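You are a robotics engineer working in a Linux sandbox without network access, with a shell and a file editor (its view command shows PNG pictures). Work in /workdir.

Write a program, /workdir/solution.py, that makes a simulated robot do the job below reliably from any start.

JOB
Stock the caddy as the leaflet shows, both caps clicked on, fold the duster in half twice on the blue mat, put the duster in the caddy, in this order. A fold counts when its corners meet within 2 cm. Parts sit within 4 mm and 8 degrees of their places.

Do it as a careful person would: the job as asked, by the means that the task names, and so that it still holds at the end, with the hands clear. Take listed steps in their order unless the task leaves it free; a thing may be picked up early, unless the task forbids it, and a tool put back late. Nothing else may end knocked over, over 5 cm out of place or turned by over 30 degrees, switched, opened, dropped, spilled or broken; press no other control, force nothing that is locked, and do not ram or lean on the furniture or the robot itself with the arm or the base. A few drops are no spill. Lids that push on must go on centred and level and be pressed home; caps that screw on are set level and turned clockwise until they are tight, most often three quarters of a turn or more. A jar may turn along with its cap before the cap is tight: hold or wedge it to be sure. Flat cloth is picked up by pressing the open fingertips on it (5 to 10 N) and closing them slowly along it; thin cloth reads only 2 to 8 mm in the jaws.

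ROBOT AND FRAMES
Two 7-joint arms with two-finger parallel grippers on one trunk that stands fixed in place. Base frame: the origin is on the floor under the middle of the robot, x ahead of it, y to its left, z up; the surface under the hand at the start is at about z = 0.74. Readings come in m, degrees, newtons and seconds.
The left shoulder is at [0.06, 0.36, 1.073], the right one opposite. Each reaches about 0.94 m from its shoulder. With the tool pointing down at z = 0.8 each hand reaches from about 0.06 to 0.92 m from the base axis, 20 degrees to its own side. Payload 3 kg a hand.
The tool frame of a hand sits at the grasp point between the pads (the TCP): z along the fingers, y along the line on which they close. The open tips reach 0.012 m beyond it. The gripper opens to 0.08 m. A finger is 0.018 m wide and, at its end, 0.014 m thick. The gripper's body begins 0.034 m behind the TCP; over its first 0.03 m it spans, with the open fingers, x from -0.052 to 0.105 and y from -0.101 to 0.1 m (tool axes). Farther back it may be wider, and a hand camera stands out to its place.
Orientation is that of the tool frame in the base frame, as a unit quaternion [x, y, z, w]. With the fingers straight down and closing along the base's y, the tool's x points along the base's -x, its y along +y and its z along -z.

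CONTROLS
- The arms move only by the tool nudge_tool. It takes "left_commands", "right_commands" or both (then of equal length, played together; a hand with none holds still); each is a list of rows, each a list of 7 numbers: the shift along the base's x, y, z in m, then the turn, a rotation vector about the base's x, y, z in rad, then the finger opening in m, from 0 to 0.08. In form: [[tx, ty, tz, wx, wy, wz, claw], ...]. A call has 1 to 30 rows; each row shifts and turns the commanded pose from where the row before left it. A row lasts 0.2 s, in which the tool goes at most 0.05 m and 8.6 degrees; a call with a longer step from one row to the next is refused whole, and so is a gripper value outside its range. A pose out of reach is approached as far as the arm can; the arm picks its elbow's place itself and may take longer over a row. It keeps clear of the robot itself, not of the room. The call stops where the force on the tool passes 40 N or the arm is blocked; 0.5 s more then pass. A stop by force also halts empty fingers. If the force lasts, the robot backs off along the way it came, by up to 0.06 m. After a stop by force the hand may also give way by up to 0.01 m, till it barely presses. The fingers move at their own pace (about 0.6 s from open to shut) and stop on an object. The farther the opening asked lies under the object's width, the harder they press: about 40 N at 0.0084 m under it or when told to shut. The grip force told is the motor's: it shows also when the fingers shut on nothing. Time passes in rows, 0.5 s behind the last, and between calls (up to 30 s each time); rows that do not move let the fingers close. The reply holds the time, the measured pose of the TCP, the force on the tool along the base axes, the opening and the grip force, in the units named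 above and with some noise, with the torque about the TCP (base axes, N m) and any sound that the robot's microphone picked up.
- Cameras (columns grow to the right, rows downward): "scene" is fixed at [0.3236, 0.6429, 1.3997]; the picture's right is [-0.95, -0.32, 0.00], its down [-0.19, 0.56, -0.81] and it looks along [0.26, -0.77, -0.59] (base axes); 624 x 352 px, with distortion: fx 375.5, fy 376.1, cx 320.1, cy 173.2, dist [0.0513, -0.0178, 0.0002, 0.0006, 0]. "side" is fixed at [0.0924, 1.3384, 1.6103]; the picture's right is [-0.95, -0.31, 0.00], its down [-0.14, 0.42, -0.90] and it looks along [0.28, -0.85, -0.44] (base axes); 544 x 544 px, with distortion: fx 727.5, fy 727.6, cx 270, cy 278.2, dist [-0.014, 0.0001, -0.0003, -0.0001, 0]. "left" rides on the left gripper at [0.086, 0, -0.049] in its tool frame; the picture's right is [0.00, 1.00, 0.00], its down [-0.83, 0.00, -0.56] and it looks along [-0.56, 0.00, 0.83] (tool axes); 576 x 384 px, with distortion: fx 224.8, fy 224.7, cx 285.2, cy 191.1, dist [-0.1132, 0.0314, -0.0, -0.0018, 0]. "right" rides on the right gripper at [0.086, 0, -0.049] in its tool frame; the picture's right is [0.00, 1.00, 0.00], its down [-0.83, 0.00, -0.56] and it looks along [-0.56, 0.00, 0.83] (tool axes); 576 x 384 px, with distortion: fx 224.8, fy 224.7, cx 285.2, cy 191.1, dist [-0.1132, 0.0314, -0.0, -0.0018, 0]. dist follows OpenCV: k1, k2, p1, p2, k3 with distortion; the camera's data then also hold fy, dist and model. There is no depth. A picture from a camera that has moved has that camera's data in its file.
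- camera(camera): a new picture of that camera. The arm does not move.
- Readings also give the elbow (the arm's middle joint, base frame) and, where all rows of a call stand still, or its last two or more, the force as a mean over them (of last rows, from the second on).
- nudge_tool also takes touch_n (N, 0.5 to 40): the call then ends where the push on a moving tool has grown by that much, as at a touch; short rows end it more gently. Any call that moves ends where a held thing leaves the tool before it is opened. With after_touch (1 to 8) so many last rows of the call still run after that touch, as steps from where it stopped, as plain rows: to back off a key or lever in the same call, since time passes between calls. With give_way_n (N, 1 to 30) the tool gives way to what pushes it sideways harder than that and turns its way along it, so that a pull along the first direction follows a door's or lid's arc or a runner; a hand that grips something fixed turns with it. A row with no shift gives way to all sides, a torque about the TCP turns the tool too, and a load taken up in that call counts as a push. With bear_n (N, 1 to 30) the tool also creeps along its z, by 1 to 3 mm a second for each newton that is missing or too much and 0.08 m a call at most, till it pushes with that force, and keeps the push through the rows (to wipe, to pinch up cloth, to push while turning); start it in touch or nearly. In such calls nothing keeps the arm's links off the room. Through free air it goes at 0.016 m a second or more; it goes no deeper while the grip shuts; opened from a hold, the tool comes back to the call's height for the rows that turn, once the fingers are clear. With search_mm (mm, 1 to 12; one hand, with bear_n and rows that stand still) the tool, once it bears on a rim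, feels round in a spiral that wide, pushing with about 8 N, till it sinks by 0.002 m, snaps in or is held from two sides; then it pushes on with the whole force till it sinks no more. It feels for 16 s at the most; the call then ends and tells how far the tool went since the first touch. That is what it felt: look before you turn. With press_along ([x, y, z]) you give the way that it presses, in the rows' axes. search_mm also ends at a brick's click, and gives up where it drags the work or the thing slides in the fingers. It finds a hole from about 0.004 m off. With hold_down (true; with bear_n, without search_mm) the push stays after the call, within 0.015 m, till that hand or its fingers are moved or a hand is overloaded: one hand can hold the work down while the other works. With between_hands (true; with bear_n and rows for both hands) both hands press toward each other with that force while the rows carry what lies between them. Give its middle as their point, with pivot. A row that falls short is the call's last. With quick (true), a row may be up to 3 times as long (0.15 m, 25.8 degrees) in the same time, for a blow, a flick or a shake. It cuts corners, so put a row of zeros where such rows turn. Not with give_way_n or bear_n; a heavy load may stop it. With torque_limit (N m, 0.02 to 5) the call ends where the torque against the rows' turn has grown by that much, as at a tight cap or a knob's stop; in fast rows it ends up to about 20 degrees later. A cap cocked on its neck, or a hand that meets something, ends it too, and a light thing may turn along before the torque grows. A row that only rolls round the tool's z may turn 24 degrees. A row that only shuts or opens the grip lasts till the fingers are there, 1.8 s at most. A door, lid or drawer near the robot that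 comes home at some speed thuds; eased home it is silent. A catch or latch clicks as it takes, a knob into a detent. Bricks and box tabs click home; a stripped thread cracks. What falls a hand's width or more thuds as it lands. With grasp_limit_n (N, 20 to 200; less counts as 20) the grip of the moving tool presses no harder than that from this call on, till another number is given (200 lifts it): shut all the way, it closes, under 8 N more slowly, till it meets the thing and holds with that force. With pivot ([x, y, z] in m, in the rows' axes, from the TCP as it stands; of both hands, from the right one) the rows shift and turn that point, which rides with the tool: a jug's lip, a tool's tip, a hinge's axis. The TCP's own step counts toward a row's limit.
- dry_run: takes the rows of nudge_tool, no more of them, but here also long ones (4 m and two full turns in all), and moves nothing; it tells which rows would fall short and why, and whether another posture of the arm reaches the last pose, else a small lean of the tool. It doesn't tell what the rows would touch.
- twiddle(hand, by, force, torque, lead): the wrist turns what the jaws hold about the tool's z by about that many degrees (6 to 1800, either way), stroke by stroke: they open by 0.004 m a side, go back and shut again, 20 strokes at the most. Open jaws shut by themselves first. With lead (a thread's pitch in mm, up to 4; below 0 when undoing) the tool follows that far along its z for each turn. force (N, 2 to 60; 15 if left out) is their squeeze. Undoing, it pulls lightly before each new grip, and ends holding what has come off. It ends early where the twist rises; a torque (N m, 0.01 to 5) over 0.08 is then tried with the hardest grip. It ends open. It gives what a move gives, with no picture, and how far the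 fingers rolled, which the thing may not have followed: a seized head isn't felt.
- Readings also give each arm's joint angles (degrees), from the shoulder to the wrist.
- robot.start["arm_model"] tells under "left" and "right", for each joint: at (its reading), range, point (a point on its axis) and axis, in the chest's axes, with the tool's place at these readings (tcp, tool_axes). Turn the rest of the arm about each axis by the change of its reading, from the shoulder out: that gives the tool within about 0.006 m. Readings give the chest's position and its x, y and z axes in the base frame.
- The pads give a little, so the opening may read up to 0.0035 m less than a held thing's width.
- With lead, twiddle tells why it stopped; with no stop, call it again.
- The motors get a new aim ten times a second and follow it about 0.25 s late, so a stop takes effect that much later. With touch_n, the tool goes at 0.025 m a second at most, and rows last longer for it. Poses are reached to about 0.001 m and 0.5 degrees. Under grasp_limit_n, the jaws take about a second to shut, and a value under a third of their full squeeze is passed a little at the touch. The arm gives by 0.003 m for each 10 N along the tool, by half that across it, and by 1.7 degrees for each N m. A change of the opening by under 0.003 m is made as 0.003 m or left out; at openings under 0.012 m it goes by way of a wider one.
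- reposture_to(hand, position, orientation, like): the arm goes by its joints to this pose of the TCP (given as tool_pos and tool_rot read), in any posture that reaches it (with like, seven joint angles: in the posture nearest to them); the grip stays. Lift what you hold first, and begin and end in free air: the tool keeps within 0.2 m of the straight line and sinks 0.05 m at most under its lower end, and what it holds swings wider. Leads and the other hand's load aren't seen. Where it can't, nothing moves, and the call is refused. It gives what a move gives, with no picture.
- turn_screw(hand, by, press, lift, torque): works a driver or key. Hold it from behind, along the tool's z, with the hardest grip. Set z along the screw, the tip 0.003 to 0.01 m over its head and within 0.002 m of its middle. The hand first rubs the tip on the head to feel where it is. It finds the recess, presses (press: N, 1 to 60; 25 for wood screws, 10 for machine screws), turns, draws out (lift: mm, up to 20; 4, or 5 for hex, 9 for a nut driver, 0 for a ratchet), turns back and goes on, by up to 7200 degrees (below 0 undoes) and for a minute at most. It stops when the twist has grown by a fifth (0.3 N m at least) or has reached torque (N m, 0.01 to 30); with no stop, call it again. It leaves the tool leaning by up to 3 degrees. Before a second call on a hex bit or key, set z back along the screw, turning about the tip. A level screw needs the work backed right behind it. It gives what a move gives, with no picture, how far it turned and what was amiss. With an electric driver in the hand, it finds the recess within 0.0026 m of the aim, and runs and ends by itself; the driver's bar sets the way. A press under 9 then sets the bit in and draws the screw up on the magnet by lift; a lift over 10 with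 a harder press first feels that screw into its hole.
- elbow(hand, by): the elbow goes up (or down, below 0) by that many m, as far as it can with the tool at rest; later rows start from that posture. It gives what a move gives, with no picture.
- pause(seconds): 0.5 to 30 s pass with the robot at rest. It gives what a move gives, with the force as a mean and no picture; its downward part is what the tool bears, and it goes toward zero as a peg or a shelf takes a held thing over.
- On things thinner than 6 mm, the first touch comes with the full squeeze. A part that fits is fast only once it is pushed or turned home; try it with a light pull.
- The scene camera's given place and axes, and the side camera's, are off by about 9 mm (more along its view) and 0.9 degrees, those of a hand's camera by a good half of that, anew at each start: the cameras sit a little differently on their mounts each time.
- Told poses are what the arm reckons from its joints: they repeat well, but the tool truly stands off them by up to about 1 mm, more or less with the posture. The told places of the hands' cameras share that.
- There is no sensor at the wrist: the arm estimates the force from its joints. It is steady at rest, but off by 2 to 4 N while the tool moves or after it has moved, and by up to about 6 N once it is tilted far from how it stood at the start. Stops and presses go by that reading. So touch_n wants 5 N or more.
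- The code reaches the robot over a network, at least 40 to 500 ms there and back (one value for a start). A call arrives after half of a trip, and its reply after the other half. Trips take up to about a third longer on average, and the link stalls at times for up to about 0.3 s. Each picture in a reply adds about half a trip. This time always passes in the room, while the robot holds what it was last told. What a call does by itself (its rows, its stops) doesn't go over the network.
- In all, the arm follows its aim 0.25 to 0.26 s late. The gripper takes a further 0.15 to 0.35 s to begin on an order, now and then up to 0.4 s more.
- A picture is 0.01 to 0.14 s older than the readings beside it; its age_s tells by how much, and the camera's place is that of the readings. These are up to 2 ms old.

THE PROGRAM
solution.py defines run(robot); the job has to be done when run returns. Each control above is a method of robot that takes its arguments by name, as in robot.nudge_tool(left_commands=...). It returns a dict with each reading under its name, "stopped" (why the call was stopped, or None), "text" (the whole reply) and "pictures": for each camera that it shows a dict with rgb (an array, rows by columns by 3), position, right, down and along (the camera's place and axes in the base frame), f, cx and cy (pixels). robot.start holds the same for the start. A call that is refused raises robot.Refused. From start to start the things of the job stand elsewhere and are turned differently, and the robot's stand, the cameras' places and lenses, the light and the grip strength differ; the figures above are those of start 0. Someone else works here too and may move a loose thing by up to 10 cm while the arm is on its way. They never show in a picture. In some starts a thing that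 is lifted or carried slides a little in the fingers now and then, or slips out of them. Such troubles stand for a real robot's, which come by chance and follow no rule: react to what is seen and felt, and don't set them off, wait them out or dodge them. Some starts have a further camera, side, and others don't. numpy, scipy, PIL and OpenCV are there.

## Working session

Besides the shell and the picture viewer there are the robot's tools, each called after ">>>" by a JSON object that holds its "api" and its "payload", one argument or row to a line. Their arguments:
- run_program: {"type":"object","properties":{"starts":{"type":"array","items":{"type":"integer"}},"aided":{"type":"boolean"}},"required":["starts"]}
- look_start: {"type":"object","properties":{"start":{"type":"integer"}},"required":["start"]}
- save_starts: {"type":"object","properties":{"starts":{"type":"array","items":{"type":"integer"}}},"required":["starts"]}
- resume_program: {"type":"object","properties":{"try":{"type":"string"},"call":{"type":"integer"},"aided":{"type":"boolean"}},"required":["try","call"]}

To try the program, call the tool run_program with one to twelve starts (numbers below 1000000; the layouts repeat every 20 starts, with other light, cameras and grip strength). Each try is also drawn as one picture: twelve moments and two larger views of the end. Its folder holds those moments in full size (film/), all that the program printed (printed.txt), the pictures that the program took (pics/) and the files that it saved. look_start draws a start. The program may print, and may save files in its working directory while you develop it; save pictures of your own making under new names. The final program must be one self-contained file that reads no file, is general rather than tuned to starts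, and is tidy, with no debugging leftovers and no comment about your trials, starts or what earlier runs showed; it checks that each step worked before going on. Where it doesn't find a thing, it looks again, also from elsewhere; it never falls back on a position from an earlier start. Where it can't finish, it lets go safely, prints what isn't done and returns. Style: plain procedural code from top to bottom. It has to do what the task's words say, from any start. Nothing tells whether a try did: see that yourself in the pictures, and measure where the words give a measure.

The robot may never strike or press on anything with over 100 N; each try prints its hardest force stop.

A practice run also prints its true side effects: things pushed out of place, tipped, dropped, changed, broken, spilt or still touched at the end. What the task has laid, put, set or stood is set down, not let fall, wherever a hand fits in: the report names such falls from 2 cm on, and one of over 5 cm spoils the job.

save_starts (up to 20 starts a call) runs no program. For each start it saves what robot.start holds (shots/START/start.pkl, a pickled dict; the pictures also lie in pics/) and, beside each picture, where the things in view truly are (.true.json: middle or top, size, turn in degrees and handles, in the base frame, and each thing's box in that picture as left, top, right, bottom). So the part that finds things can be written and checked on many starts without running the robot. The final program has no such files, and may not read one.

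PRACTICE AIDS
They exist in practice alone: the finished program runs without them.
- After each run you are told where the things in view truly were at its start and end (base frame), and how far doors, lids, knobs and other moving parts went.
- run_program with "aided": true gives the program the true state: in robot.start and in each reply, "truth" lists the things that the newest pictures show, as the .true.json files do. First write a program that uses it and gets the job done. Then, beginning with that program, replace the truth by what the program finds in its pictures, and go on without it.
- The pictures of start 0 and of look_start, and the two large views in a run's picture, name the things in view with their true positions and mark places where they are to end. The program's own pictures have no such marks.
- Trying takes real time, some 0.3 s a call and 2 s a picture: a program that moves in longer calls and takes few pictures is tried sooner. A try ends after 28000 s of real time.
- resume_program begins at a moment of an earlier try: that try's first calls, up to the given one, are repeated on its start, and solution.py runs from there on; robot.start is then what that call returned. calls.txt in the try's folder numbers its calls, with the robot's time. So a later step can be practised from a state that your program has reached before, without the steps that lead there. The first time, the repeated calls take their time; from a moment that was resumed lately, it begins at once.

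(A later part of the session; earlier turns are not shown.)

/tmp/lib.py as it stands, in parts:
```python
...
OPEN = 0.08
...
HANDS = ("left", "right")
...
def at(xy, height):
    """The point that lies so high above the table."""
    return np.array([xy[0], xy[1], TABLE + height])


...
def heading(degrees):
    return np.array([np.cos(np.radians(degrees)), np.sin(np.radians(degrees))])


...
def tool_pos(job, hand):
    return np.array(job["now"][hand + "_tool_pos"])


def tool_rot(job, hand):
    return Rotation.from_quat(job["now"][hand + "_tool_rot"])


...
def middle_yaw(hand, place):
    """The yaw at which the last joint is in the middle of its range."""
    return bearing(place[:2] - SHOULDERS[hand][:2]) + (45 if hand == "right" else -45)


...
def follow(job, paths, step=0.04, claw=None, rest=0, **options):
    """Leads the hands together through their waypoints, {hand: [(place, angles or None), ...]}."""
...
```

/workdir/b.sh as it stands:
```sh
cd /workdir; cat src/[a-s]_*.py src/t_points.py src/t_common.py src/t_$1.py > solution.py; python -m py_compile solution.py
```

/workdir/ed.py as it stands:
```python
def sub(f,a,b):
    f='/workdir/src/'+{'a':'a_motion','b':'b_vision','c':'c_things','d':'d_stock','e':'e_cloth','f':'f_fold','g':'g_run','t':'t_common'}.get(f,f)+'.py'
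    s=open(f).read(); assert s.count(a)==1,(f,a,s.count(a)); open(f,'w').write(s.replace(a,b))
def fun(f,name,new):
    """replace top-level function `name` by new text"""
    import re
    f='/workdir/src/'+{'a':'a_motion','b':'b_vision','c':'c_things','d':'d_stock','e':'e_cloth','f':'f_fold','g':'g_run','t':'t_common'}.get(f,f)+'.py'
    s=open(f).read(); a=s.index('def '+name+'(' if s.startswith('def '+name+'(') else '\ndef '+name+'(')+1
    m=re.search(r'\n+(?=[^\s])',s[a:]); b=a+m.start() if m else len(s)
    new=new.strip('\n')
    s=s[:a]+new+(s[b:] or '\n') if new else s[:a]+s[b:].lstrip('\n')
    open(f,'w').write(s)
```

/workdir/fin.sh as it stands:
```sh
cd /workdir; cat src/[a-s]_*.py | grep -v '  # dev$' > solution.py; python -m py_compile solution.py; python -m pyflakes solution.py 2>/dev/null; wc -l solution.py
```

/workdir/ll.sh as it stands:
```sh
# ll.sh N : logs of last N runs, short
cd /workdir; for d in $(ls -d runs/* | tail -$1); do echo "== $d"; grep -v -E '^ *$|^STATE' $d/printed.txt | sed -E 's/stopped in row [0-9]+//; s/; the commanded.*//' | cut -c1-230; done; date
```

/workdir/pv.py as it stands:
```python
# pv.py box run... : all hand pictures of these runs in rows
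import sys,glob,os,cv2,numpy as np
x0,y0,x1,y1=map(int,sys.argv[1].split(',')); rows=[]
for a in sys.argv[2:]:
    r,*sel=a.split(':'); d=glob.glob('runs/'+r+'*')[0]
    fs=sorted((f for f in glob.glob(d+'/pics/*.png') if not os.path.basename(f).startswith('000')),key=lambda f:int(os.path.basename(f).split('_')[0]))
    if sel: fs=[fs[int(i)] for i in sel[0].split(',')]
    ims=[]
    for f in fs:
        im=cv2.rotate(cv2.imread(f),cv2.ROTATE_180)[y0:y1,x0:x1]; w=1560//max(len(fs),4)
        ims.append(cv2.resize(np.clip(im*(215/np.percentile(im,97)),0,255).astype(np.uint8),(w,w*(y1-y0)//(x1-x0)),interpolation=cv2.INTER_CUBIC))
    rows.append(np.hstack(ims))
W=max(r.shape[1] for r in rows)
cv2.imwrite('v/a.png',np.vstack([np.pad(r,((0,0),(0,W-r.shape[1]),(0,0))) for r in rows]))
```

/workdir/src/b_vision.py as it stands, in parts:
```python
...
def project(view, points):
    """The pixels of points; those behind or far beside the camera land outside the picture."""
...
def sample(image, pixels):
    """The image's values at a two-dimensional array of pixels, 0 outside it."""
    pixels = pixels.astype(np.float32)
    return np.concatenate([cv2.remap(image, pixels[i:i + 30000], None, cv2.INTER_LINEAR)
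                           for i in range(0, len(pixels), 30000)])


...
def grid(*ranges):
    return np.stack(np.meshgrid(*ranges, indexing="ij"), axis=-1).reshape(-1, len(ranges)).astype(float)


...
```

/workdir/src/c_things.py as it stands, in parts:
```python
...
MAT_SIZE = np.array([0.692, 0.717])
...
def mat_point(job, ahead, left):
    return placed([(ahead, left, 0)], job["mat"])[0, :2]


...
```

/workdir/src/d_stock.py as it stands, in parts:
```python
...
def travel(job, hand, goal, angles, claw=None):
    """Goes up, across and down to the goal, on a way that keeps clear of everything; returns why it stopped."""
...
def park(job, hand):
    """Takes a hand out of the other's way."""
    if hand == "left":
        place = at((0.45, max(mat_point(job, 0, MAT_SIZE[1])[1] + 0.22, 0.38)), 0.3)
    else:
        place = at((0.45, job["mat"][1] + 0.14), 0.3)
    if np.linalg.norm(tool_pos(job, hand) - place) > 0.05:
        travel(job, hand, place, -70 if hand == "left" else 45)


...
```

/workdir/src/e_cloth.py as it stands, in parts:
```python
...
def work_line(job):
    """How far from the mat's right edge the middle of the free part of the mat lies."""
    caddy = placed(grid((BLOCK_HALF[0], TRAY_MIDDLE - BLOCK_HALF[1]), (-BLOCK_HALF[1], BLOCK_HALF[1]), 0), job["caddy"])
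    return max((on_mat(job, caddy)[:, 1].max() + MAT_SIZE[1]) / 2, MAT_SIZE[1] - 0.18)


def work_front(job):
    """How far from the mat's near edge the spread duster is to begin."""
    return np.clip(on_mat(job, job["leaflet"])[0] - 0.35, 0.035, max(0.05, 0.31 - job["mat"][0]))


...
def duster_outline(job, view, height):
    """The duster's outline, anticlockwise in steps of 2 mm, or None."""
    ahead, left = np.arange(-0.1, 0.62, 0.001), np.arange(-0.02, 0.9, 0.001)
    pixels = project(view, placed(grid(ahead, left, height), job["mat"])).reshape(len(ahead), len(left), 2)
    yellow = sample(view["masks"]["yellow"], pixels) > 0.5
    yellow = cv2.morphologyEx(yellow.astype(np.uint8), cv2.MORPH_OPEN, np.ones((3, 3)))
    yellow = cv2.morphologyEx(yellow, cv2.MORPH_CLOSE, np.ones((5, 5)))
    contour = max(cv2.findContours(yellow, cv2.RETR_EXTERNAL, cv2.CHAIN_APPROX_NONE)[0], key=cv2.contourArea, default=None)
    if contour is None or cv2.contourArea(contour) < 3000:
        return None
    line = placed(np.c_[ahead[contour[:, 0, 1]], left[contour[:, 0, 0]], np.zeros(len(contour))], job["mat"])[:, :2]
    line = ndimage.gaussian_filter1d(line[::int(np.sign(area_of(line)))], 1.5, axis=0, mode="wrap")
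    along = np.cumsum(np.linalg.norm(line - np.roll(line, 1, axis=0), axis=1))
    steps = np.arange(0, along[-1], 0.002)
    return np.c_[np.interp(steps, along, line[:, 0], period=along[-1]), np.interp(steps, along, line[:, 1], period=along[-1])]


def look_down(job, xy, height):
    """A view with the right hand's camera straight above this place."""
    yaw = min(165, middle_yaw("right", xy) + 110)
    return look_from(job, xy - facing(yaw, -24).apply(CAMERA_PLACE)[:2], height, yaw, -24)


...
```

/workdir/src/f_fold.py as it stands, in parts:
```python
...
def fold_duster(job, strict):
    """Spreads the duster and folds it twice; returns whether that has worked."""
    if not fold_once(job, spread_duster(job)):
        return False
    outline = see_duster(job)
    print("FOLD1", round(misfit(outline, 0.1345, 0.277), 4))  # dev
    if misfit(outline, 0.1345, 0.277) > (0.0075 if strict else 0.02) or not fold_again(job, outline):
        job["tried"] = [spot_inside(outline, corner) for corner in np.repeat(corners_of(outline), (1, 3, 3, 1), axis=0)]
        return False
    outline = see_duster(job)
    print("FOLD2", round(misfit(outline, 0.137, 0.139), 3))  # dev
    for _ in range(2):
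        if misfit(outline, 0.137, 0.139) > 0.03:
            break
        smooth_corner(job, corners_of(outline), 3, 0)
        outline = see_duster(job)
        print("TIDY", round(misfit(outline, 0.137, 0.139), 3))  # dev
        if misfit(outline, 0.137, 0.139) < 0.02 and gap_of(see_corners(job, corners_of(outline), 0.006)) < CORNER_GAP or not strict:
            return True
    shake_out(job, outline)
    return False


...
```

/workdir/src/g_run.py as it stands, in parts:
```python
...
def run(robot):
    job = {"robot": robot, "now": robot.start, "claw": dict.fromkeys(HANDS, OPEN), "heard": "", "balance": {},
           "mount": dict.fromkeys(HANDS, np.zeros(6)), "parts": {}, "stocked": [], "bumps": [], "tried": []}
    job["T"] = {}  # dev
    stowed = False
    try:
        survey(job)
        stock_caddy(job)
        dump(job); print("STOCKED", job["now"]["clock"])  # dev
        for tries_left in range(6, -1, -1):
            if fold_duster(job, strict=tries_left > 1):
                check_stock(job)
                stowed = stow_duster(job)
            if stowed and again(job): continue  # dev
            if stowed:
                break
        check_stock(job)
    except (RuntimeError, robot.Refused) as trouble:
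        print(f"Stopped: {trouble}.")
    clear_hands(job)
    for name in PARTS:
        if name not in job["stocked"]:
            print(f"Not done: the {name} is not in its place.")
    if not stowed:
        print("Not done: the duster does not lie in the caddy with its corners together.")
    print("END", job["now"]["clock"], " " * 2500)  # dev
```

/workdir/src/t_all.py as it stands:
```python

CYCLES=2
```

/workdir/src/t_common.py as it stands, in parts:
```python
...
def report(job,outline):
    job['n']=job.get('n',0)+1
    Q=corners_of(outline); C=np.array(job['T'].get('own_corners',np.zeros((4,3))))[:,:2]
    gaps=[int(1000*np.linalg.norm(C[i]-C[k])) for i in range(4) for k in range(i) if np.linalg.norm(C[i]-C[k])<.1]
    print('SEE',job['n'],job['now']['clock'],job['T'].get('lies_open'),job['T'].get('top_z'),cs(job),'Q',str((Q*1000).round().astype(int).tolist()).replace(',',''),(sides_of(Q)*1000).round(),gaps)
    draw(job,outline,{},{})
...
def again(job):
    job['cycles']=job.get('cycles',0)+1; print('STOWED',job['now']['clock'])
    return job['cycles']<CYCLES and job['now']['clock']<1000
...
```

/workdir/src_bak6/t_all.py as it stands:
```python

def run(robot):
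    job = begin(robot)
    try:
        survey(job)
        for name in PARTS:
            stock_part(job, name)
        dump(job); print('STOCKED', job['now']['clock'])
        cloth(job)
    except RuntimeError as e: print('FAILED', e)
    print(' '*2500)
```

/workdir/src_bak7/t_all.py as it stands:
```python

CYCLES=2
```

>>> {"api": "resume_program", "payload": {
  "try": "065_start12",
  "call": 136,
  "aided": true
}}

```text
start 12: the program ran to its end; ended at 334 s after 18 calls; force stops 0; side effects: none; picture: runs/071_start12/film.png
truly, at the start (base frame, m): screen spray middle [0.782, -0.19, 0.788], turned 114.0 degrees; swab tube middle [0.744, -0.261, 0.775], turned 0.0 degrees; dusting brush middle [0.618, -0.209, 0.777], turned -145.0 degrees; key cleaner middle [0.692, -0.209, 0.78], turned -97.0 degrees; spray cap middle [0.57, -0.254, 0.753], turned 174.0 degrees; tube cap middle [0.556, -0.19, 0.748], turned 156.0 degrees; duster middle [0.58, -0.037, 0.766], its own corners [[0.546, -0.063, 0.741], [0.614, -0.098, 0.741], [0.587, -0.127, 0.741], [0.601, 0.038, 0.741]], 16% lying open; blue mat top [0.747, -0.157, 0.74], turned -90.0 degrees; caddy top [0.542, -0.386, 0.744], turned -90.0 degrees; caddy middle [0.574, -0.386, 0.752], turned -90.0 degrees; postal box lid flap middle [0.602, 0.3, 0.741], turned to 0.0 degrees (shut 90.0, open 0.0); keyboard middle [0.29, -0.708, 1.044], turned -180.0 degrees; postal box left lid wing middle [0.714, 0.394, 0.741], turned to 0.0 degrees (shut 90.0, open 0.0); postal box lid middle [0.602, 0.397, 0.741], turned to 0.0 degrees (shut 90.0, open 0.0); postal box right lid wing middle [0.49, 0.394, 0.741], turned to 0.0 degrees (shut 90.0, open 0.0)
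truly, at the end (base frame, m): screen spray middle [0.667, -0.32, 0.792], turned 113.0 degrees; swab tube middle [0.667, -0.37, 0.779], turned 58.0 degrees; dusting brush middle [0.666, -0.416, 0.781], turned -22.0 degrees; key cleaner middle [0.666, -0.458, 0.784], turned -38.0 degrees; spray cap middle [0.667, -0.32, 0.831], turned -177.0 degrees; tube cap middle [0.667, -0.37, 0.815], turned 172.0 degrees; duster middle [0.596, -0.015, 0.762], its own corners [[0.556, 0.071, 0.741], [0.613, -0.02, 0.741], [0.538, 0.021, 0.749], [0.632, -0.021, 0.763]], 19% lying open; blue mat top [0.747, -0.157, 0.74], turned -90.0 degrees; caddy top [0.542, -0.385, 0.744], turned -90.0 degrees; caddy middle [0.574, -0.385, 0.752], turned -90.0 degrees; postal box lid flap middle [0.602, 0.3, 0.741], turned to 0.0 degrees (shut 90.0, open 0.0); keyboard middle [0.29, -0.708, 1.044], turned -180.0 degrees; caddy leaflet middle [0.944, -0.195, 0.873], turned -93.0 degrees; postal box lid middle [0.602, 0.397, 0.741], turned to 0.0 degrees (shut 90.0, open 0.0); postal box right lid wing middle [0.49, 0.394, 0.741], turned to 0.0 degrees (shut 90.0, open 0.0); postal box left lid wing middle [0.714, 0.394, 0.741], turned to 0.0 degrees (shut 90.0, open 0.0)
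truly, parts that move: postal box lid flap turns from 90 (shut) to 0 (open) degrees: 0 at the start, 0 to 0 on the way, 0 at the end; postal box left lid wing turns from 90 (shut) to 0 (open) degrees: 0 at the start, 0 to 0 on the way, 0 at the end; postal box lid turns from 90 (shut) to 0 (open) degrees: 0 at the start, 0 to 0 on the way, 0 at the end; postal box right lid wing turns from 90 (shut) to 0 (open) degrees: 0 at the start, 0 to 0 on the way, 0 at the end; postal box right back ear turns from 90 (shut) to 0 (open) degrees: 0 at the start, 0 to 0 on the way, 0 at the end; postal box back wall turns from 90 (shut) to 0 (open) degrees: -0 at the start, -0 to -0 on the way, -0 at the end; postal box right side turns from 90 (shut) to 0 (open) degrees: 0 at the start, 0 to 0 on the way, 0 at the end
0.026117898361125436
  C 317.0 (556 71 1) (613 -20 1) (538 21 9) (632 -21 23) [[601, 21, 200]]
(np.float64(-77.09167991026186), 45, 0) 0.22438589808106324
  C 322.7 (556 71 1) (613 -20 1) (538 21 9) (632 -21 23) [[600, 21, 200]]
(np.float64(-77.09167991026186), 0, -45) 0.026117898361125547
  C 328.2 (556 71 1) (613 -20 1) (538 21 9) (632 -21 23) [[600, 22, 200]]
(np.float64(-77.09167991026186), 0, 45) 0.22438589808106324
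  C 333.7 (556 71 1) (613 -20 1) (538 21 9) (632 -21 23) [[601, 21, 200]]
```

```bash
cd /workdir && sh ll.sh 1; python pv.py 0,0,576,384 071
```

```text
== runs/071_start12
  C 301.8 (428 487 83) (492 375 7) (394 423 105) (469 411 253) [[450, 422, 300]]
  C 312.6 (559 79 82) (603 -22 5) (528 17 103) (593 -2 253) [[601, 21, 301]]
(np.float64(-77.09167991026186), -45, 0) 0.026117898361125436
  C 317.0 (556 71 1) (613 -20 1) (538 21 9) (632 -21 23) [[601, 21, 200]]
(np.float64(-77.09167991026186), 45, 0) 0.22438589808106324
  C 322.7 (556 71 1) (613 -20 1) (538 21 9) (632 -21 23) [[600, 21, 200]]
(np.float64(-77.09167991026186), 0, -45) 0.026117898361125547
  C 328.2 (556 71 1) (613 -20 1) (538 21 9) (632 -21 23) [[600, 22, 200]]
(np.float64(-77.09167991026186), 0, 45) 0.22438589808106324
  C 333.7 (556 71 1) (613 -20 1) (538 21 9) (632 -21 23) [[601, 21, 200]]
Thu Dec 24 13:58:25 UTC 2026
```

View /workdir/v/a.png

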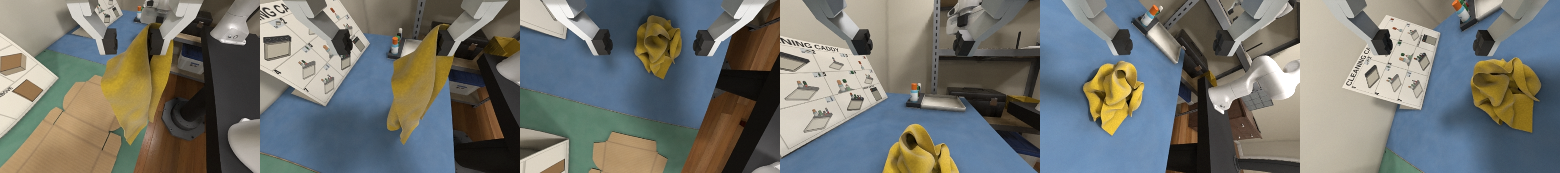

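```bash
cd /workdir && python - <<'EOF'
from ed import *
sub('e','np.arange(-0.02, 0.9, 0.001)','np.arange(-0.02, MAT_SIZE[1] + 0.05, 0.001)')
fun('e','see_duster','''
def free_fingers(job, hand, lean):
    """Tips the hand low over the mat and draws it aside, which sheds the duster if it has caught on a finger."""
    park(job, HANDS[hand == "left"])
    spot = mat_point(job, work_front(job) + 0.12, work_line(job) - 0.04)
    yaw = middle_yaw(hand, spot)
    aside = spot - 0.08 * np.sign(lean) * heading(yaw)
    travel(job, hand, at(spot, 0.3), yaw, OPEN)
    follow(job, {hand: [(at(spot, 0.1), yaw), (at(spot, 0.1), (yaw, lean)), (at(aside, 0.1), None), (at(aside, 0.2), None)]})
    park(job, "left")


def see_duster(job, level=0.002):
    """The duster's outline, which lies so high, as seen from above it."""
    park(job, "left")
    for lean in (-45, 45) * 3:
        job["claw"]["right"] = OPEN
        view = look_down(job, job["duster"], 0.33)
        outline = duster_outline(job, view, level)
        jaws = tool_pos(job, "right") + tool_rot(job, "right").apply(grid(0, np.linspace(-0.04, 0.04, 17), (-0.012, -0.004)))
        caught = sample(view["masks"]["yellow"], project(view, jaws)[:, None]).mean() > 0.1
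        if caught or outline is None:
            print("  lost", caught)  # dev
            free_fingers(job, "right" if caught else "left", lean)
            job["duster"] = mat_point(job, 0.2, 0.5 if lean < 0 else 0.3)
            continue
        aim, job["duster"] = job["duster"], (outline.min(axis=0) + outline.max(axis=0)) / 2
        if np.linalg.norm(job["duster"] - aim) < 0.06:
            job["view"] = view; report(job, outline)  # dev
            return outline
    raise RuntimeError("the duster was not found")
''')
sub('d','''        place = at((0.45, max(mat_point(job, 0, MAT_SIZE[1])[1] + 0.22, 0.38)), 0.3)''','''        place = at((max(0.45, job["mat"][0] + 0.1), max(mat_point(job, 0, MAT_SIZE[1])[1] + 0.22, 0.38)), 0.3)''')
EOF
sed -n 14,46p src/c_things.py; sed -n 195,280p src/c_things.py; sed -n 90,182p src/b_vision.py
```

```text
HOLES = [(0.066, 0.0168), (0.015, 0.0138), (-0.031, 0.0108), (-0.072, 0.0098)]     # y and radius

# In the leaflet's order, lengths in mm. bands: colour, from, to, radius; walls: from, to, radius;
# rings (edges on the near side) and crowns (edges on the far side): height, radius.
PARTS = {
    "screen spray": {
        "hole": 0, "radius": 16, "height": 96, "grip": 64,
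        "bands": [("teal", 53, 68, 16), ("white", 28, 48, 16), ("white", 80, 93, 5)],
        "walls": [(4, 64, 16.1), (76, 82, 9.5), (85, 94, 6)],
        "rings": [(1, 15.5), (26, 16), (50, 16), (74.2, 9.5)], "crowns": [(96, 5.5)]},
    "spray cap": {
        "on": "screen spray", "seat": 74, "radius": 12.5, "height": 26, "grip": 17,
        "bands": [("orange", 8, 22, 11), ("orange", 26, 26, -7)],
        "walls": [(2, 24, 12.5)], "rings": [(0, 12.5), (25.8, 11.8)], "crowns": [(25.5, 12.1)]},
    "swab tube": {
        "hole": 1, "radius": 13, "height": 71, "grip": 54,
        "bands": [("green", 31, 57, 13), ("white", 64, 70, 8)],
        "walls": [(4, 60, 13.1), (64, 68, 10.7)], "rings": [(1, 12.5), (28, 13), (60, 13)], "crowns": []},
    "tube cap": {
        "on": "swab tube", "seat": 62, "radius": 13.5, "height": 17, "grip": 14,
        "bands": [("green", 6, 14, 12), ("green", 17, 17, -8)],
        "walls": [(2, 15, 13.5)], "rings": [(0, 13.5), (16.8, 12.8)], "crowns": [(16.5, 13.1)]},
    "dusting brush": {
        "hole": 2, "radius": 10, "height": 75, "grip": 44,
        "bands": [("red", 12, 36, 10), ("black", 56, 70, 8)],
        "walls": [(4, 46, 10)], "rings": [(1, 9.5), (40, 10)], "crowns": []},
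    "key cleaner": {
        "hole": 3, "radius": 9, "height": 80, "grip": 58,
        "bands": [("lilac", 22, 52, 9), ("white", 63, 77, 7)],
        "walls": [(4, 77, 9)], "rings": [(0, 8.5), (58, 9)], "crowns": [(80, 7.7)]},
}




def part_pattern(name):
    """Where the colours of a standing part show to a camera that lies toward x."""
    pattern = [(colour, np.array([(*radius * heading(turn), z) for z in np.linspace(low, high, 3)
                                  for turn in (-35, 0, 35)]) / 1000)
               for colour, low, high, radius in PARTS[name]["bands"]]
    colour, low, high, _ = PARTS[name]["bands"][0]
    beside = PARTS[name]["radius"] + 8
    return pattern + [("not " + colour, grid(0, y, (low, high)) / 1000) for y in (-beside, beside)]


def rate_part(views, name, feet, axes):
    """How much the views look like the part with each foot and axis, and how many of them can tell."""
    feet, axes = np.broadcast_arrays(np.atleast_2d(feet), axes)
    total, count = 0.0, 0.0
    for view in views:
        toward = view["place"] - feet
        side = np.cross(axes, toward)
        slant = np.linalg.norm(side, axis=1) / np.linalg.norm(toward, axis=1)
        side /= np.linalg.norm(side, axis=1, keepdims=True) + 1e-9
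        frames = np.stack([np.cross(side, axes), side, axes], axis=1)
        match, sight = colour_match(view, [(colour, feet[:, None] + points @ frames) for colour, points in part_pattern(name)])
        weight = (sight > 0.7) * (1.0 if "on" in PARTS[name] else np.clip((slant - 0.15) / 0.15, 0, 1))
        total, count = total + match * weight, count + weight
    return total / np.maximum(count, min(len(views), 2)), count


def part_outline(view, name, foot, axis):
    """The outline of a round part and the edges between its colours."""
    part = PARTS[name]
    toward = view["place"] - foot
    toward = toward - (toward @ axis) * axis
    front = unit(toward)
    side = np.cross(axis, front)
    points, tangents = [], []

    def horizon(radius):
        return np.arccos(min(radius / 1000 / np.linalg.norm(toward), 0.95))

    def add(heights, radius, turns, upright):
        heights, turns = np.broadcast_arrays(heights, turns)
        outward = np.outer(np.cos(turns), front) + np.outer(np.sin(turns), side)
        points.append(foot + (np.outer(heights, axis) + radius * outward) / 1000)
        tangents.append(np.tile(axis, (len(turns), 1)) if upright else np.cross(axis, outward))

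    for low, high, radius in part["walls"]:
        for sign in (-1, 1):
            add(np.linspace(low, high, (high - low) // 3 + 2), radius, sign * horizon(radius), True)
    for height, radius in part["rings"]:
        add(height, radius, np.linspace(-0.85, 0.85, 13) * horizon(radius), False)
    for height, radius in part["crowns"]:
        add(height, radius, np.pi + np.linspace(-0.8, 0.8, 13) * (np.pi - horizon(radius)), False)
    return view, np.vstack(points), np.vstack(tangents)


def fit_part(job, views, name, pose_of, starts, spread, above=0.0):
    """The foot and axis, pose_of(values), that fit the edges above a height best, and the share that fits."""
    fits = []
    for start in starts:
        first = [part_outline(view, name, *pose_of(start)) for view in views]
        clear = [unhidden(job, outline, name) & (outline[1][:, 2] > TABLE + above - 0.001) for outline in first]
        fits.append(fit_outlines(
            lambda values: [(*part_outline(view, name, *pose_of(values)), seen) for view, seen in zip(views, clear)],
            start, np.array(spread)))
    values, share = max(fits, key=lambda fit: fit[1])
    return pose_of(values), share


def find_standing(job, views, name, middle, span):
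    """Where near the middle the part most likely stands on the mat: its pose and a rating."""
    views = [past_others(job, view, name) for view in views]

    def rate(places):
        inside = np.all((on_mat(job, places) > 0) & (on_mat(job, places) < MAT_SIZE), axis=1) & ~over_caddy(job, places)
        return inside * rate_part(views, name, np.c_[places, np.full(len(places), TABLE)], UP)[0]

    place, rating = best_pose(rate, middle[:2], (span, span), (0.006, 0.006))
    nearest = sorted(views, key=lambda view: np.linalg.norm(view["place"] - at(place, 0))
                     - rate_part([view], name, at(place, 0), UP)[0][0])[:3]
    away = unit(place - nearest[0]["place"][:2])
    pose, share = fit_part(job, nearest, name, lambda xy: (at(xy, 0), UP),
                           [place + k * away for k in (0, -0.004, 0.004)], (0.005, 0.005))
    return pose, rating * min(1.0, share / 0.6)
    return np.concatenate([cv2.remap(image, pixels[i:i + 30000], None, cv2.INTER_LINEAR)
                           for i in range(0, len(pixels), 30000)])


def placed(points, poses):
    """Points of a thing (heights from the table) at each of its poses (x, y, yaw)."""
    points, poses = np.asarray(points, float), np.asarray(poses, float)[..., None, :]
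    cos, sin = np.cos(np.radians(poses[..., 2])), np.sin(np.radians(poses[..., 2]))
    x = poses[..., 0] + cos * points[:, 0] - sin * points[:, 1]
    y = poses[..., 1] + sin * points[:, 0] + cos * points[:, 1]
    return np.stack([x, y, np.broadcast_to(TABLE + points[:, 2], x.shape)], axis=-1)


def grid(*ranges):
    return np.stack(np.meshgrid(*ranges, indexing="ij"), axis=-1).reshape(-1, len(ranges)).astype(float)


def colour_match(view, pattern):
    """How well a pattern, [(colour, points for each pose), ...], shows at each pose, and how much is in sight."""
    match, sight = 1.0, 1.0
    for colour, points in pattern:
        pixels = project(view, points)
        seen = sample(view["masks"]["seen"], pixels)
        shown = (sample(view["masks"][colour.removeprefix("not ")], pixels) * seen).sum(axis=1) / (seen.sum(axis=1) + 1e-3)
        if colour.startswith("not "):
            match = match * (1 - shown)
        else:
            match, sight = match * shown, np.minimum(sight, seen.mean(axis=1))
    return match ** (2 / len(pattern)), sight


def best_pose(rate, middle, span, step, rounds=3):
    """The best rated pose on a grid that is refined round by round, and its rating."""
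    middle, span, step = (np.array(v, float) for v in (middle, span, step))
    for _ in range(rounds):
        poses = middle + grid(*[s * np.arange(-round(w / s), round(w / s) + 1) for w, s in zip(span, step)])
        rating = rate(poses)
        near_best = (rating >= 0.99 * rating.max()) & np.all(np.abs(poses - poses[rating.argmax()]) <= 3 * step, axis=1)
        middle, span, step = poses[near_best].mean(axis=0), np.minimum(span, 1.2 * step), 0.4 * step
    return middle, rating.max()


def find_pattern(views, pattern, middle, span, step, rounds=3):
    def rate(poses):
        posed = [(colour, placed(points, poses)) for colour, points in pattern]
        match, sight = np.array([colour_match(view, posed) for view in views]).transpose(1, 0, 2)
        return (match * sight).sum(axis=0) / np.maximum(sight.sum(axis=0), 0.5)
    return best_pose(rate, middle, span, step, rounds)


def nearby_edges(view, points, tangents, visible, reach):
    """For each point of an outline the picture's edge next to it: its pixel, normal and weight."""
    pixels = project(view, points)
    along = project(view, points + 1e-4 * tangents) - pixels
    along /= np.linalg.norm(along, axis=1, keepdims=True) + 1e-12
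    normals = along[:, ::-1] * (1, -1)
    steps = np.arange(-reach - 1, reach + 1.01, 0.25)
    lines = pixels[:, None] + steps[:, None] * normals[:, None]
    colours = sum(sample(view["smooth"], lines + k * along[:, None]) for k in (-1.5, 0, 1.5)) / 3
    slope = ndimage.gaussian_filter1d(colours, 2.0, axis=1, order=1, mode="nearest") * 4
    grey = slope.mean(axis=2, keepdims=True)
    strength = np.sqrt(grey[..., 0] ** 2 + 4 * ((slope - grey) ** 2).sum(axis=2))
    peaks = (strength >= np.roll(strength, 1, 1)) & (strength >= np.roll(strength, -1, 1)) & (np.abs(steps) <= reach)
    best = (strength * peaks * np.exp(-0.5 * (steps / reach) ** 2)).argmax(axis=1).clip(1, len(steps) - 2)
    before, top, after = (strength[np.arange(len(best)), best + k] for k in (-1, 0, 1))
    offset = steps[best] + 0.125 * np.clip((after - before) / np.maximum(2 * top - before - after, 1e-6), -1, 1)
    height, width = view["light"].shape
    inside = np.all((lines[:, [0, -1]] > 2) & (lines[:, [0, -1]] < (width - 3, height - 3)), axis=(1, 2))
    weights = np.clip((top - 1.0) / 3, 0, 1) * peaks.any(axis=1) * inside * visible
    return pixels + offset[:, None] * normals, normals, weights, inside * visible


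def fit_outlines(outlines, start, spread, reaches=(5, 3, 2)):
    """Fits values so that outlines(values), [(view, points, tangents, visible), ...], lie on edges.

    Returns the values and the share of the outlines in sight that found an edge."""
    values = start = np.array(start, float)

    def misses(trial):
        return np.concatenate([((project(view, points) - pixels) * normals).sum(axis=1)
                               for (view, points, _, _), (pixels, normals, _, _) in zip(outlines(trial), edges)])

    def costs(scaled):
        miss = misses(start + scaled * spread)
        soft = reach / 4
        return np.append(weights * np.sign(miss) * soft * np.sqrt(np.log1p((miss / soft) ** 2)), 0.5 * scaled)

    for reach in reaches:
        edges = [nearby_edges(*outline, reach) for outline in outlines(values)]
        weights = np.concatenate([edge[2] for edge in edges])
        values = start + spread * least_squares(costs, (values - start) / spread, method="lm", max_nfev=150).x
    in_sight = sum(edge[3].sum() for edge in edges)
    return values, ((np.abs(misses(values)) < 1.0) & (weights > 0.1)).sum() / max(in_sight, 20)
```

```bash
cd /workdir && python - <<'EOF'
from ed import *
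sub('g',"            if stowed and again(job): continue  # dev\n","            if stowed and again(job): stowed = False  # dev\n")
EOF
printf '\nCYCLES=1\n' > src/t_all.py; sh fin.sh; sh b.sh all
```

```text
1731 solution.py
```

>>> {"api": "run_program", "payload": {
  "starts": [202,205,212,209,213,214,215,219,200,203,207,211],
  "aided": true
}}

```text
start 202: the program ran to its end; ended at 802 s after 321 calls; force stops 0; side effects: none; picture: runs/072_start202/film.png
truly, at the start (base frame, m): screen spray middle [0.645, -0.112, 0.788], turned -2.0 degrees; swab tube middle [0.859, -0.442, 0.775], turned -165.0 degrees; dusting brush middle [0.79, -0.149, 0.777], turned -145.0 degrees; key cleaner middle [0.836, -0.268, 0.78], turned -106.0 degrees; spray cap middle [0.564, -0.124, 0.753], turned -67.0 degrees; tube cap middle [0.682, -0.165, 0.748], turned -146.0 degrees; duster middle [0.65, 0.013, 0.765], its own corners [[0.609, 0.004, 0.741], [0.631, -0.064, 0.741], [0.585, -0.053, 0.741], [0.716, 0.047, 0.741]], 18% lying open; blue mat top [0.847, -0.158, 0.74], turned -90.0 degrees; caddy top [0.631, -0.347, 0.744], turned -130.0 degrees; caddy middle [0.655, -0.368, 0.752], turned -130.0 degrees; keyboard middle [0.39, -0.708, 1.044], turned 180.0 degrees; postal box lid flap middle [0.702, 0.3, 0.741], turned to 0.0 degrees (shut 90.0, open 0.0)
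truly, at the end (base frame, m): screen spray middle [0.769, -0.377, 0.792], turned -11.0 degrees; swab tube middle [0.737, -0.416, 0.779], turned -126.0 degrees; dusting brush middle [0.706, -0.45, 0.781], turned -154.0 degrees; key cleaner middle [0.679, -0.482, 0.784], turned 124.0 degrees; spray cap middle [0.769, -0.377, 0.831], turned -62.0 degrees; tube cap middle [0.737, -0.416, 0.815], turned -146.0 degrees; duster middle [0.629, -0.346, 0.749], its own corners [[0.625, -0.259, 0.755], [0.629, -0.252, 0.753], [0.625, -0.253, 0.753], [0.625, -0.255, 0.751]], 26% lying open; blue mat top [0.847, -0.158, 0.74], turned -90.0 degrees; caddy top [0.631, -0.347, 0.744], turned -130.0 degrees; caddy middle [0.655, -0.368, 0.752], turned -130.0 degrees; postal box right lid wing middle [0.59, 0.394, 0.741], turned to 0.0 degrees (shut 90.0, open 0.0); postal box right back ear middle [0.58, 0.5, 0.741], turned to 0.0 degrees (shut 90.0, open 0.0); postal box lid middle [0.702, 0.397, 0.741], turned to 0.0 degrees (shut 90.0, open 0.0); postal box back wall middle [0.702, 0.499, 0.741], turned to -0.0 degrees (shut 90.0, open 0.0); postal box lid flap middle [0.702, 0.3, 0.741], turned to 0.0 degrees (shut 90.0, open 0.0); postal box right side middle [0.58, 0.607, 0.741], turned to 0.0 degrees (shut 90.0, open 0.0)
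truly, parts that move: postal box lid flap turns from 90 (shut) to 0 (open) degrees: 0 at the start, 0 to 0 on the way, 0 at the end; postal box right lid wing turns from 90 (shut) to 0 (open) degrees: 0 at the start, 0 to 0 on the way, 0 at the end; postal box right back ear turns from 90 (shut) to 0 (open) degrees: 0 at the start, 0 to 0 on the way, 0 at the end; tool box lid turns from 0 (shut) to 105 (open) degrees: -0 at the start, -0 to -0 on the way, -0 at the end; postal box lid turns from 90 (shut) to 0 (open) degrees: 0 at the start, 0 to 0 on the way, 0 at the end; postal box back wall turns from 90 (shut) to 0 (open) degrees: -0 at the start, -0 to -0 on the way, -0 at the end; postal box right side turns from 90 (shut) to 0 (open) degrees: 0 at the start, 0 to 0 on the way, 0 at the end; postal box left lid wing turns from 90 (shut) to 0 (open) degrees: 0 at the start, 0 to 0 on the way, 0 at the end

start 205: the program ran to its end; ended at 698 s after 246 calls; force stops 0; side effects: none; picture: runs/072_start205/film.png
truly, at the start (base frame, m): screen spray middle [0.819, -0.482, 0.788], turned -98.0 degrees; swab tube middle [0.695, -0.198, 0.775], turned 139.0 degrees; dusting brush middle [0.663, -0.335, 0.777], turned 90.0 degrees; key cleaner middle [0.749, -0.282, 0.78], turned -85.0 degrees; spray cap middle [0.652, -0.29, 0.753], turned -135.0 degrees; tube cap middle [0.475, -0.269, 0.748], turned -12.0 degrees; duster middle [0.547, -0.052, 0.767], its own corners [[0.5, -0.048, 0.742], [0.496, -0.127, 0.741], [0.484, -0.119, 0.741], [0.578, 0.054, 0.741]], 18% lying open; blue mat top [0.747, -0.207, 0.74], turned -90.0 degrees; caddy top [0.561, -0.468, 0.744], turned -89.0 degrees; caddy middle [0.593, -0.468, 0.752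], turned -89.0 degrees; keyboard middle [0.29, -0.758, 1.044], turned -180.0 degrees
truly, at the end (base frame, m): screen spray middle [0.684, -0.401, 0.792], turned -101.0 degrees; swab tube middle [0.686, -0.451, 0.779], turned 140.0 degrees; dusting brush middle [0.685, -0.497, 0.781], turned -22.0 degrees; key cleaner middle [0.686, -0.539, 0.784], turned -2.0 degrees; spray cap middle [0.684, -0.401, 0.831], turned -142.0 degrees; tube cap middle [0.686, -0.451, 0.815], turned -1.0 degrees; duster middle [0.561, -0.451, 0.749], its own corners [[0.499, -0.381, 0.745], [0.501, -0.387, 0.754], [0.501, -0.381, 0.75], [0.498, -0.382, 0.748]], 25% lying open; blue mat top [0.747, -0.207, 0.74], turned -90.0 degrees; caddy top [0.561, -0.468, 0.744], turned -89.0 degrees; caddy middle [0.593, -0.468, 0.752], turned -89.0 degrees; postal box right lid wing middle [0.49, 0.344, 0.741], turned to 0.0 degrees (shut 90.0, open 0.0); postal box right back ear middle [0.48, 0.45, 0.741], turned to 0.0 degrees (shut 90.0, open 0.0); postal box lid middle [0.602, 0.347, 0.741], turned to 0.0 degrees (shut 90.0, open 0.0); postal box back wall middle [0.602, 0.449, 0.741], turned to -0.0 degrees (shut 90.0, open 0.0); postal box lid flap middle [0.602, 0.25, 0.741], turned to 0.0 degrees (shut 90.0, open 0.0); postal box right side middle [0.48, 0.557, 0.741], turned to 0.0 degrees (shut 90.0, open 0.0)
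truly, parts that move: postal box right lid wing turns from 90 (shut) to 0 (open) degrees: 0 at the start, 0 to 0 on the way, 0 at the end; postal box right back ear turns from 90 (shut) to 0 (open) degrees: 0 at the start, 0 to 0 on the way, 0 at the end; postal box lid turns from 90 (shut) to 0 (open) degrees: 0 at the start, 0 to 0 on the way, 0 at the end; postal box lid flap turns from 90 (shut) to 0 (open) degrees: 0 at the start, 0 to 0 on the way, 0 at the end; postal box back wall turns from 90 (shut) to 0 (open) degrees: -0 at the start, -0 to -0 on the way, -0 at the end; postal box right side turns from 90 (shut) to 0 (open) degrees: 0 at the start, 0 to 0 on the way, 0 at the end; postal box left lid wing turns from 90 (shut) to 0 (open) degrees: 0 at the start, 0 to 0 on the way, 0 at the end; postal box left back ear turns from 90 (shut) to 0 (open) degrees: 0 at the start, 0 to 0 on the way, 0 at the end

start 212: the program ran to its end; ended at 1045 s after 436 calls; force stops 0; side effects: none; picture: runs/072_start212/film.png
truly, at the start (base frame, m): screen spray middle [0.782, -0.19, 0.788], turned 114.0 degrees; swab tube middle [0.744, -0.261, 0.775], turned 0.0 degrees; dusting brush middle [0.618, -0.209, 0.777], turned -145.0 degrees; key cleaner middle [0.692, -0.209, 0.78], turned -97.0 degrees; spray cap middle [0.57, -0.254, 0.753], turned 174.0 degrees; tube cap middle [0.556, -0.19, 0.748], turned 156.0 degrees; duster middle [0.58, -0.037, 0.766], its own corners [[0.546, -0.063, 0.741], [0.614, -0.098, 0.741], [0.587, -0.127, 0.741], [0.601, 0.038, 0.741]], 16% lying open; blue mat top [0.747, -0.157, 0.74], turned -90.0 degrees; caddy top [0.542, -0.386, 0.744], turned -90.0 degrees; caddy middle [0.574, -0.386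, 0.752], turned -90.0 degrees; keyboard middle [0.29, -0.708, 1.044], turned -180.0 degrees
truly, at the end (base frame, m): screen spray middle [0.667, -0.319, 0.792], turned 112.0 degrees; swab tube middle [0.667, -0.37, 0.779], turned 60.0 degrees; dusting brush middle [0.666, -0.415, 0.781], turned -15.0 degrees; key cleaner middle [0.667, -0.457, 0.784], turned -66.0 degrees; spray cap middle [0.667, -0.319, 0.831], turned -178.0 degrees; tube cap middle [0.667, -0.37, 0.815], turned -24.0 degrees; duster middle [0.541, -0.382, 0.748], its own corners [[0.481, -0.312, 0.756], [0.477, -0.319, 0.747], [0.478, -0.317, 0.751], [0.481, -0.308, 0.749]], 26% lying open; blue mat top [0.747, -0.157, 0.74], turned -90.0 degrees; caddy top [0.542, -0.385, 0.744], turned -90.0 degrees; caddy middle [0.574, -0.385, 0.752], turned -90.0 degrees; postal box right lid wing middle [0.49, 0.394, 0.741], turned to 0.0 degrees (shut 90.0, open 0.0); postal box right back ear middle [0.48, 0.5, 0.741], turned to 0.0 degrees (shut 90.0, open 0.0); postal box lid middle [0.602, 0.397, 0.741], turned to 0.0 degrees (shut 90.0, open 0.0); postal box back wall middle [0.602, 0.499, 0.741], turned to -0.0 degrees (shut 90.0, open 0.0); postal box lid flap middle [0.602, 0.3, 0.741], turned to 0.0 degrees (shut 90.0, open 0.0); postal box middle [0.602, 0.607, 0.741], turned -180.0 degrees
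truly, parts that move: postal box right lid wing turns from 90 (shut) to 0 (open) degrees: 0 at the start, 0 to 0 on the way, 0 at the end; postal box lid flap turns from 90 (shut) to 0 (open) degrees: 0 at the start, 0 to 0 on the way, 0 at the end; postal box right back ear turns from 90 (shut) to 0 (open) degrees: 0 at the start, 0 to 0 on the way, 0 at the end; postal box lid turns from 90 (shut) to 0 (open) degrees: 0 at the start, 0 to 0 on the way, 0 at the end; postal box back wall turns from 90 (shut) to 0 (open) degrees: -0 at the start, -0 to -0 on the way, -0 at the end; postal box left lid wing turns from 90 (shut) to 0 (open) degrees: 0 at the start, 0 to 0 on the way, 0 at the end; postal box right side turns from 90 (shut) to 0 (open) degrees: 0 at the start, 0 to 0 on the way, 0 at the end; postal box left back ear turns from 90 (shut) to 0 (open) degrees: 0 at the start, 0 to 0 on the way, 0 at the end

start 209: the program ran to its end; ended at 797 s after 333 calls; force stops 0; side effects: none; picture: runs/072_start209/film.png
truly, at the start (base frame, m): screen spray middle [0.732, -0.238, 0.788], turned 84.0 degrees; swab tube middle [0.839, -0.24, 0.775], turned 143.0 degrees; dusting brush middle [0.601, -0.166, 0.777], turned -44.0 degrees; key cleaner middle [0.761, -0.296, 0.78], turned -63.0 degrees; spray cap middle [0.674, -0.256, 0.753], turned 139.0 degrees; tube cap middle [0.583, -0.232, 0.748], turned -80.0 degrees; duster middle [0.637, -0.011, 0.759], its own corners [[0.583, -0.021, 0.741], [0.643, -0.083, 0.741], [0.684, -0.11, 0.752], [0.697, 0.096, 0.741]], 32% lying open; blue mat top [0.797, -0.208, 0.74], turned -90.0 degrees; caddy top [0.592, -0.436, 0.744], turned -90.0 degrees; caddy middle [0.624, -0.436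, 0.752], turned -90.0 degrees; postal box lid flap middle [0.652, 0.25, 0.741], turned to 0.0 degrees (shut 90.0, open 0.0); postal box right lid wing middle [0.54, 0.344, 0.741], turned to 0.0 degrees (shut 90.0, open 0.0); keyboard middle [0.34, -0.758, 1.044], turned 180.0 degrees; postal box lid middle [0.652, 0.347, 0.741], turned to 0.0 degrees (shut 90.0, open 0.0)
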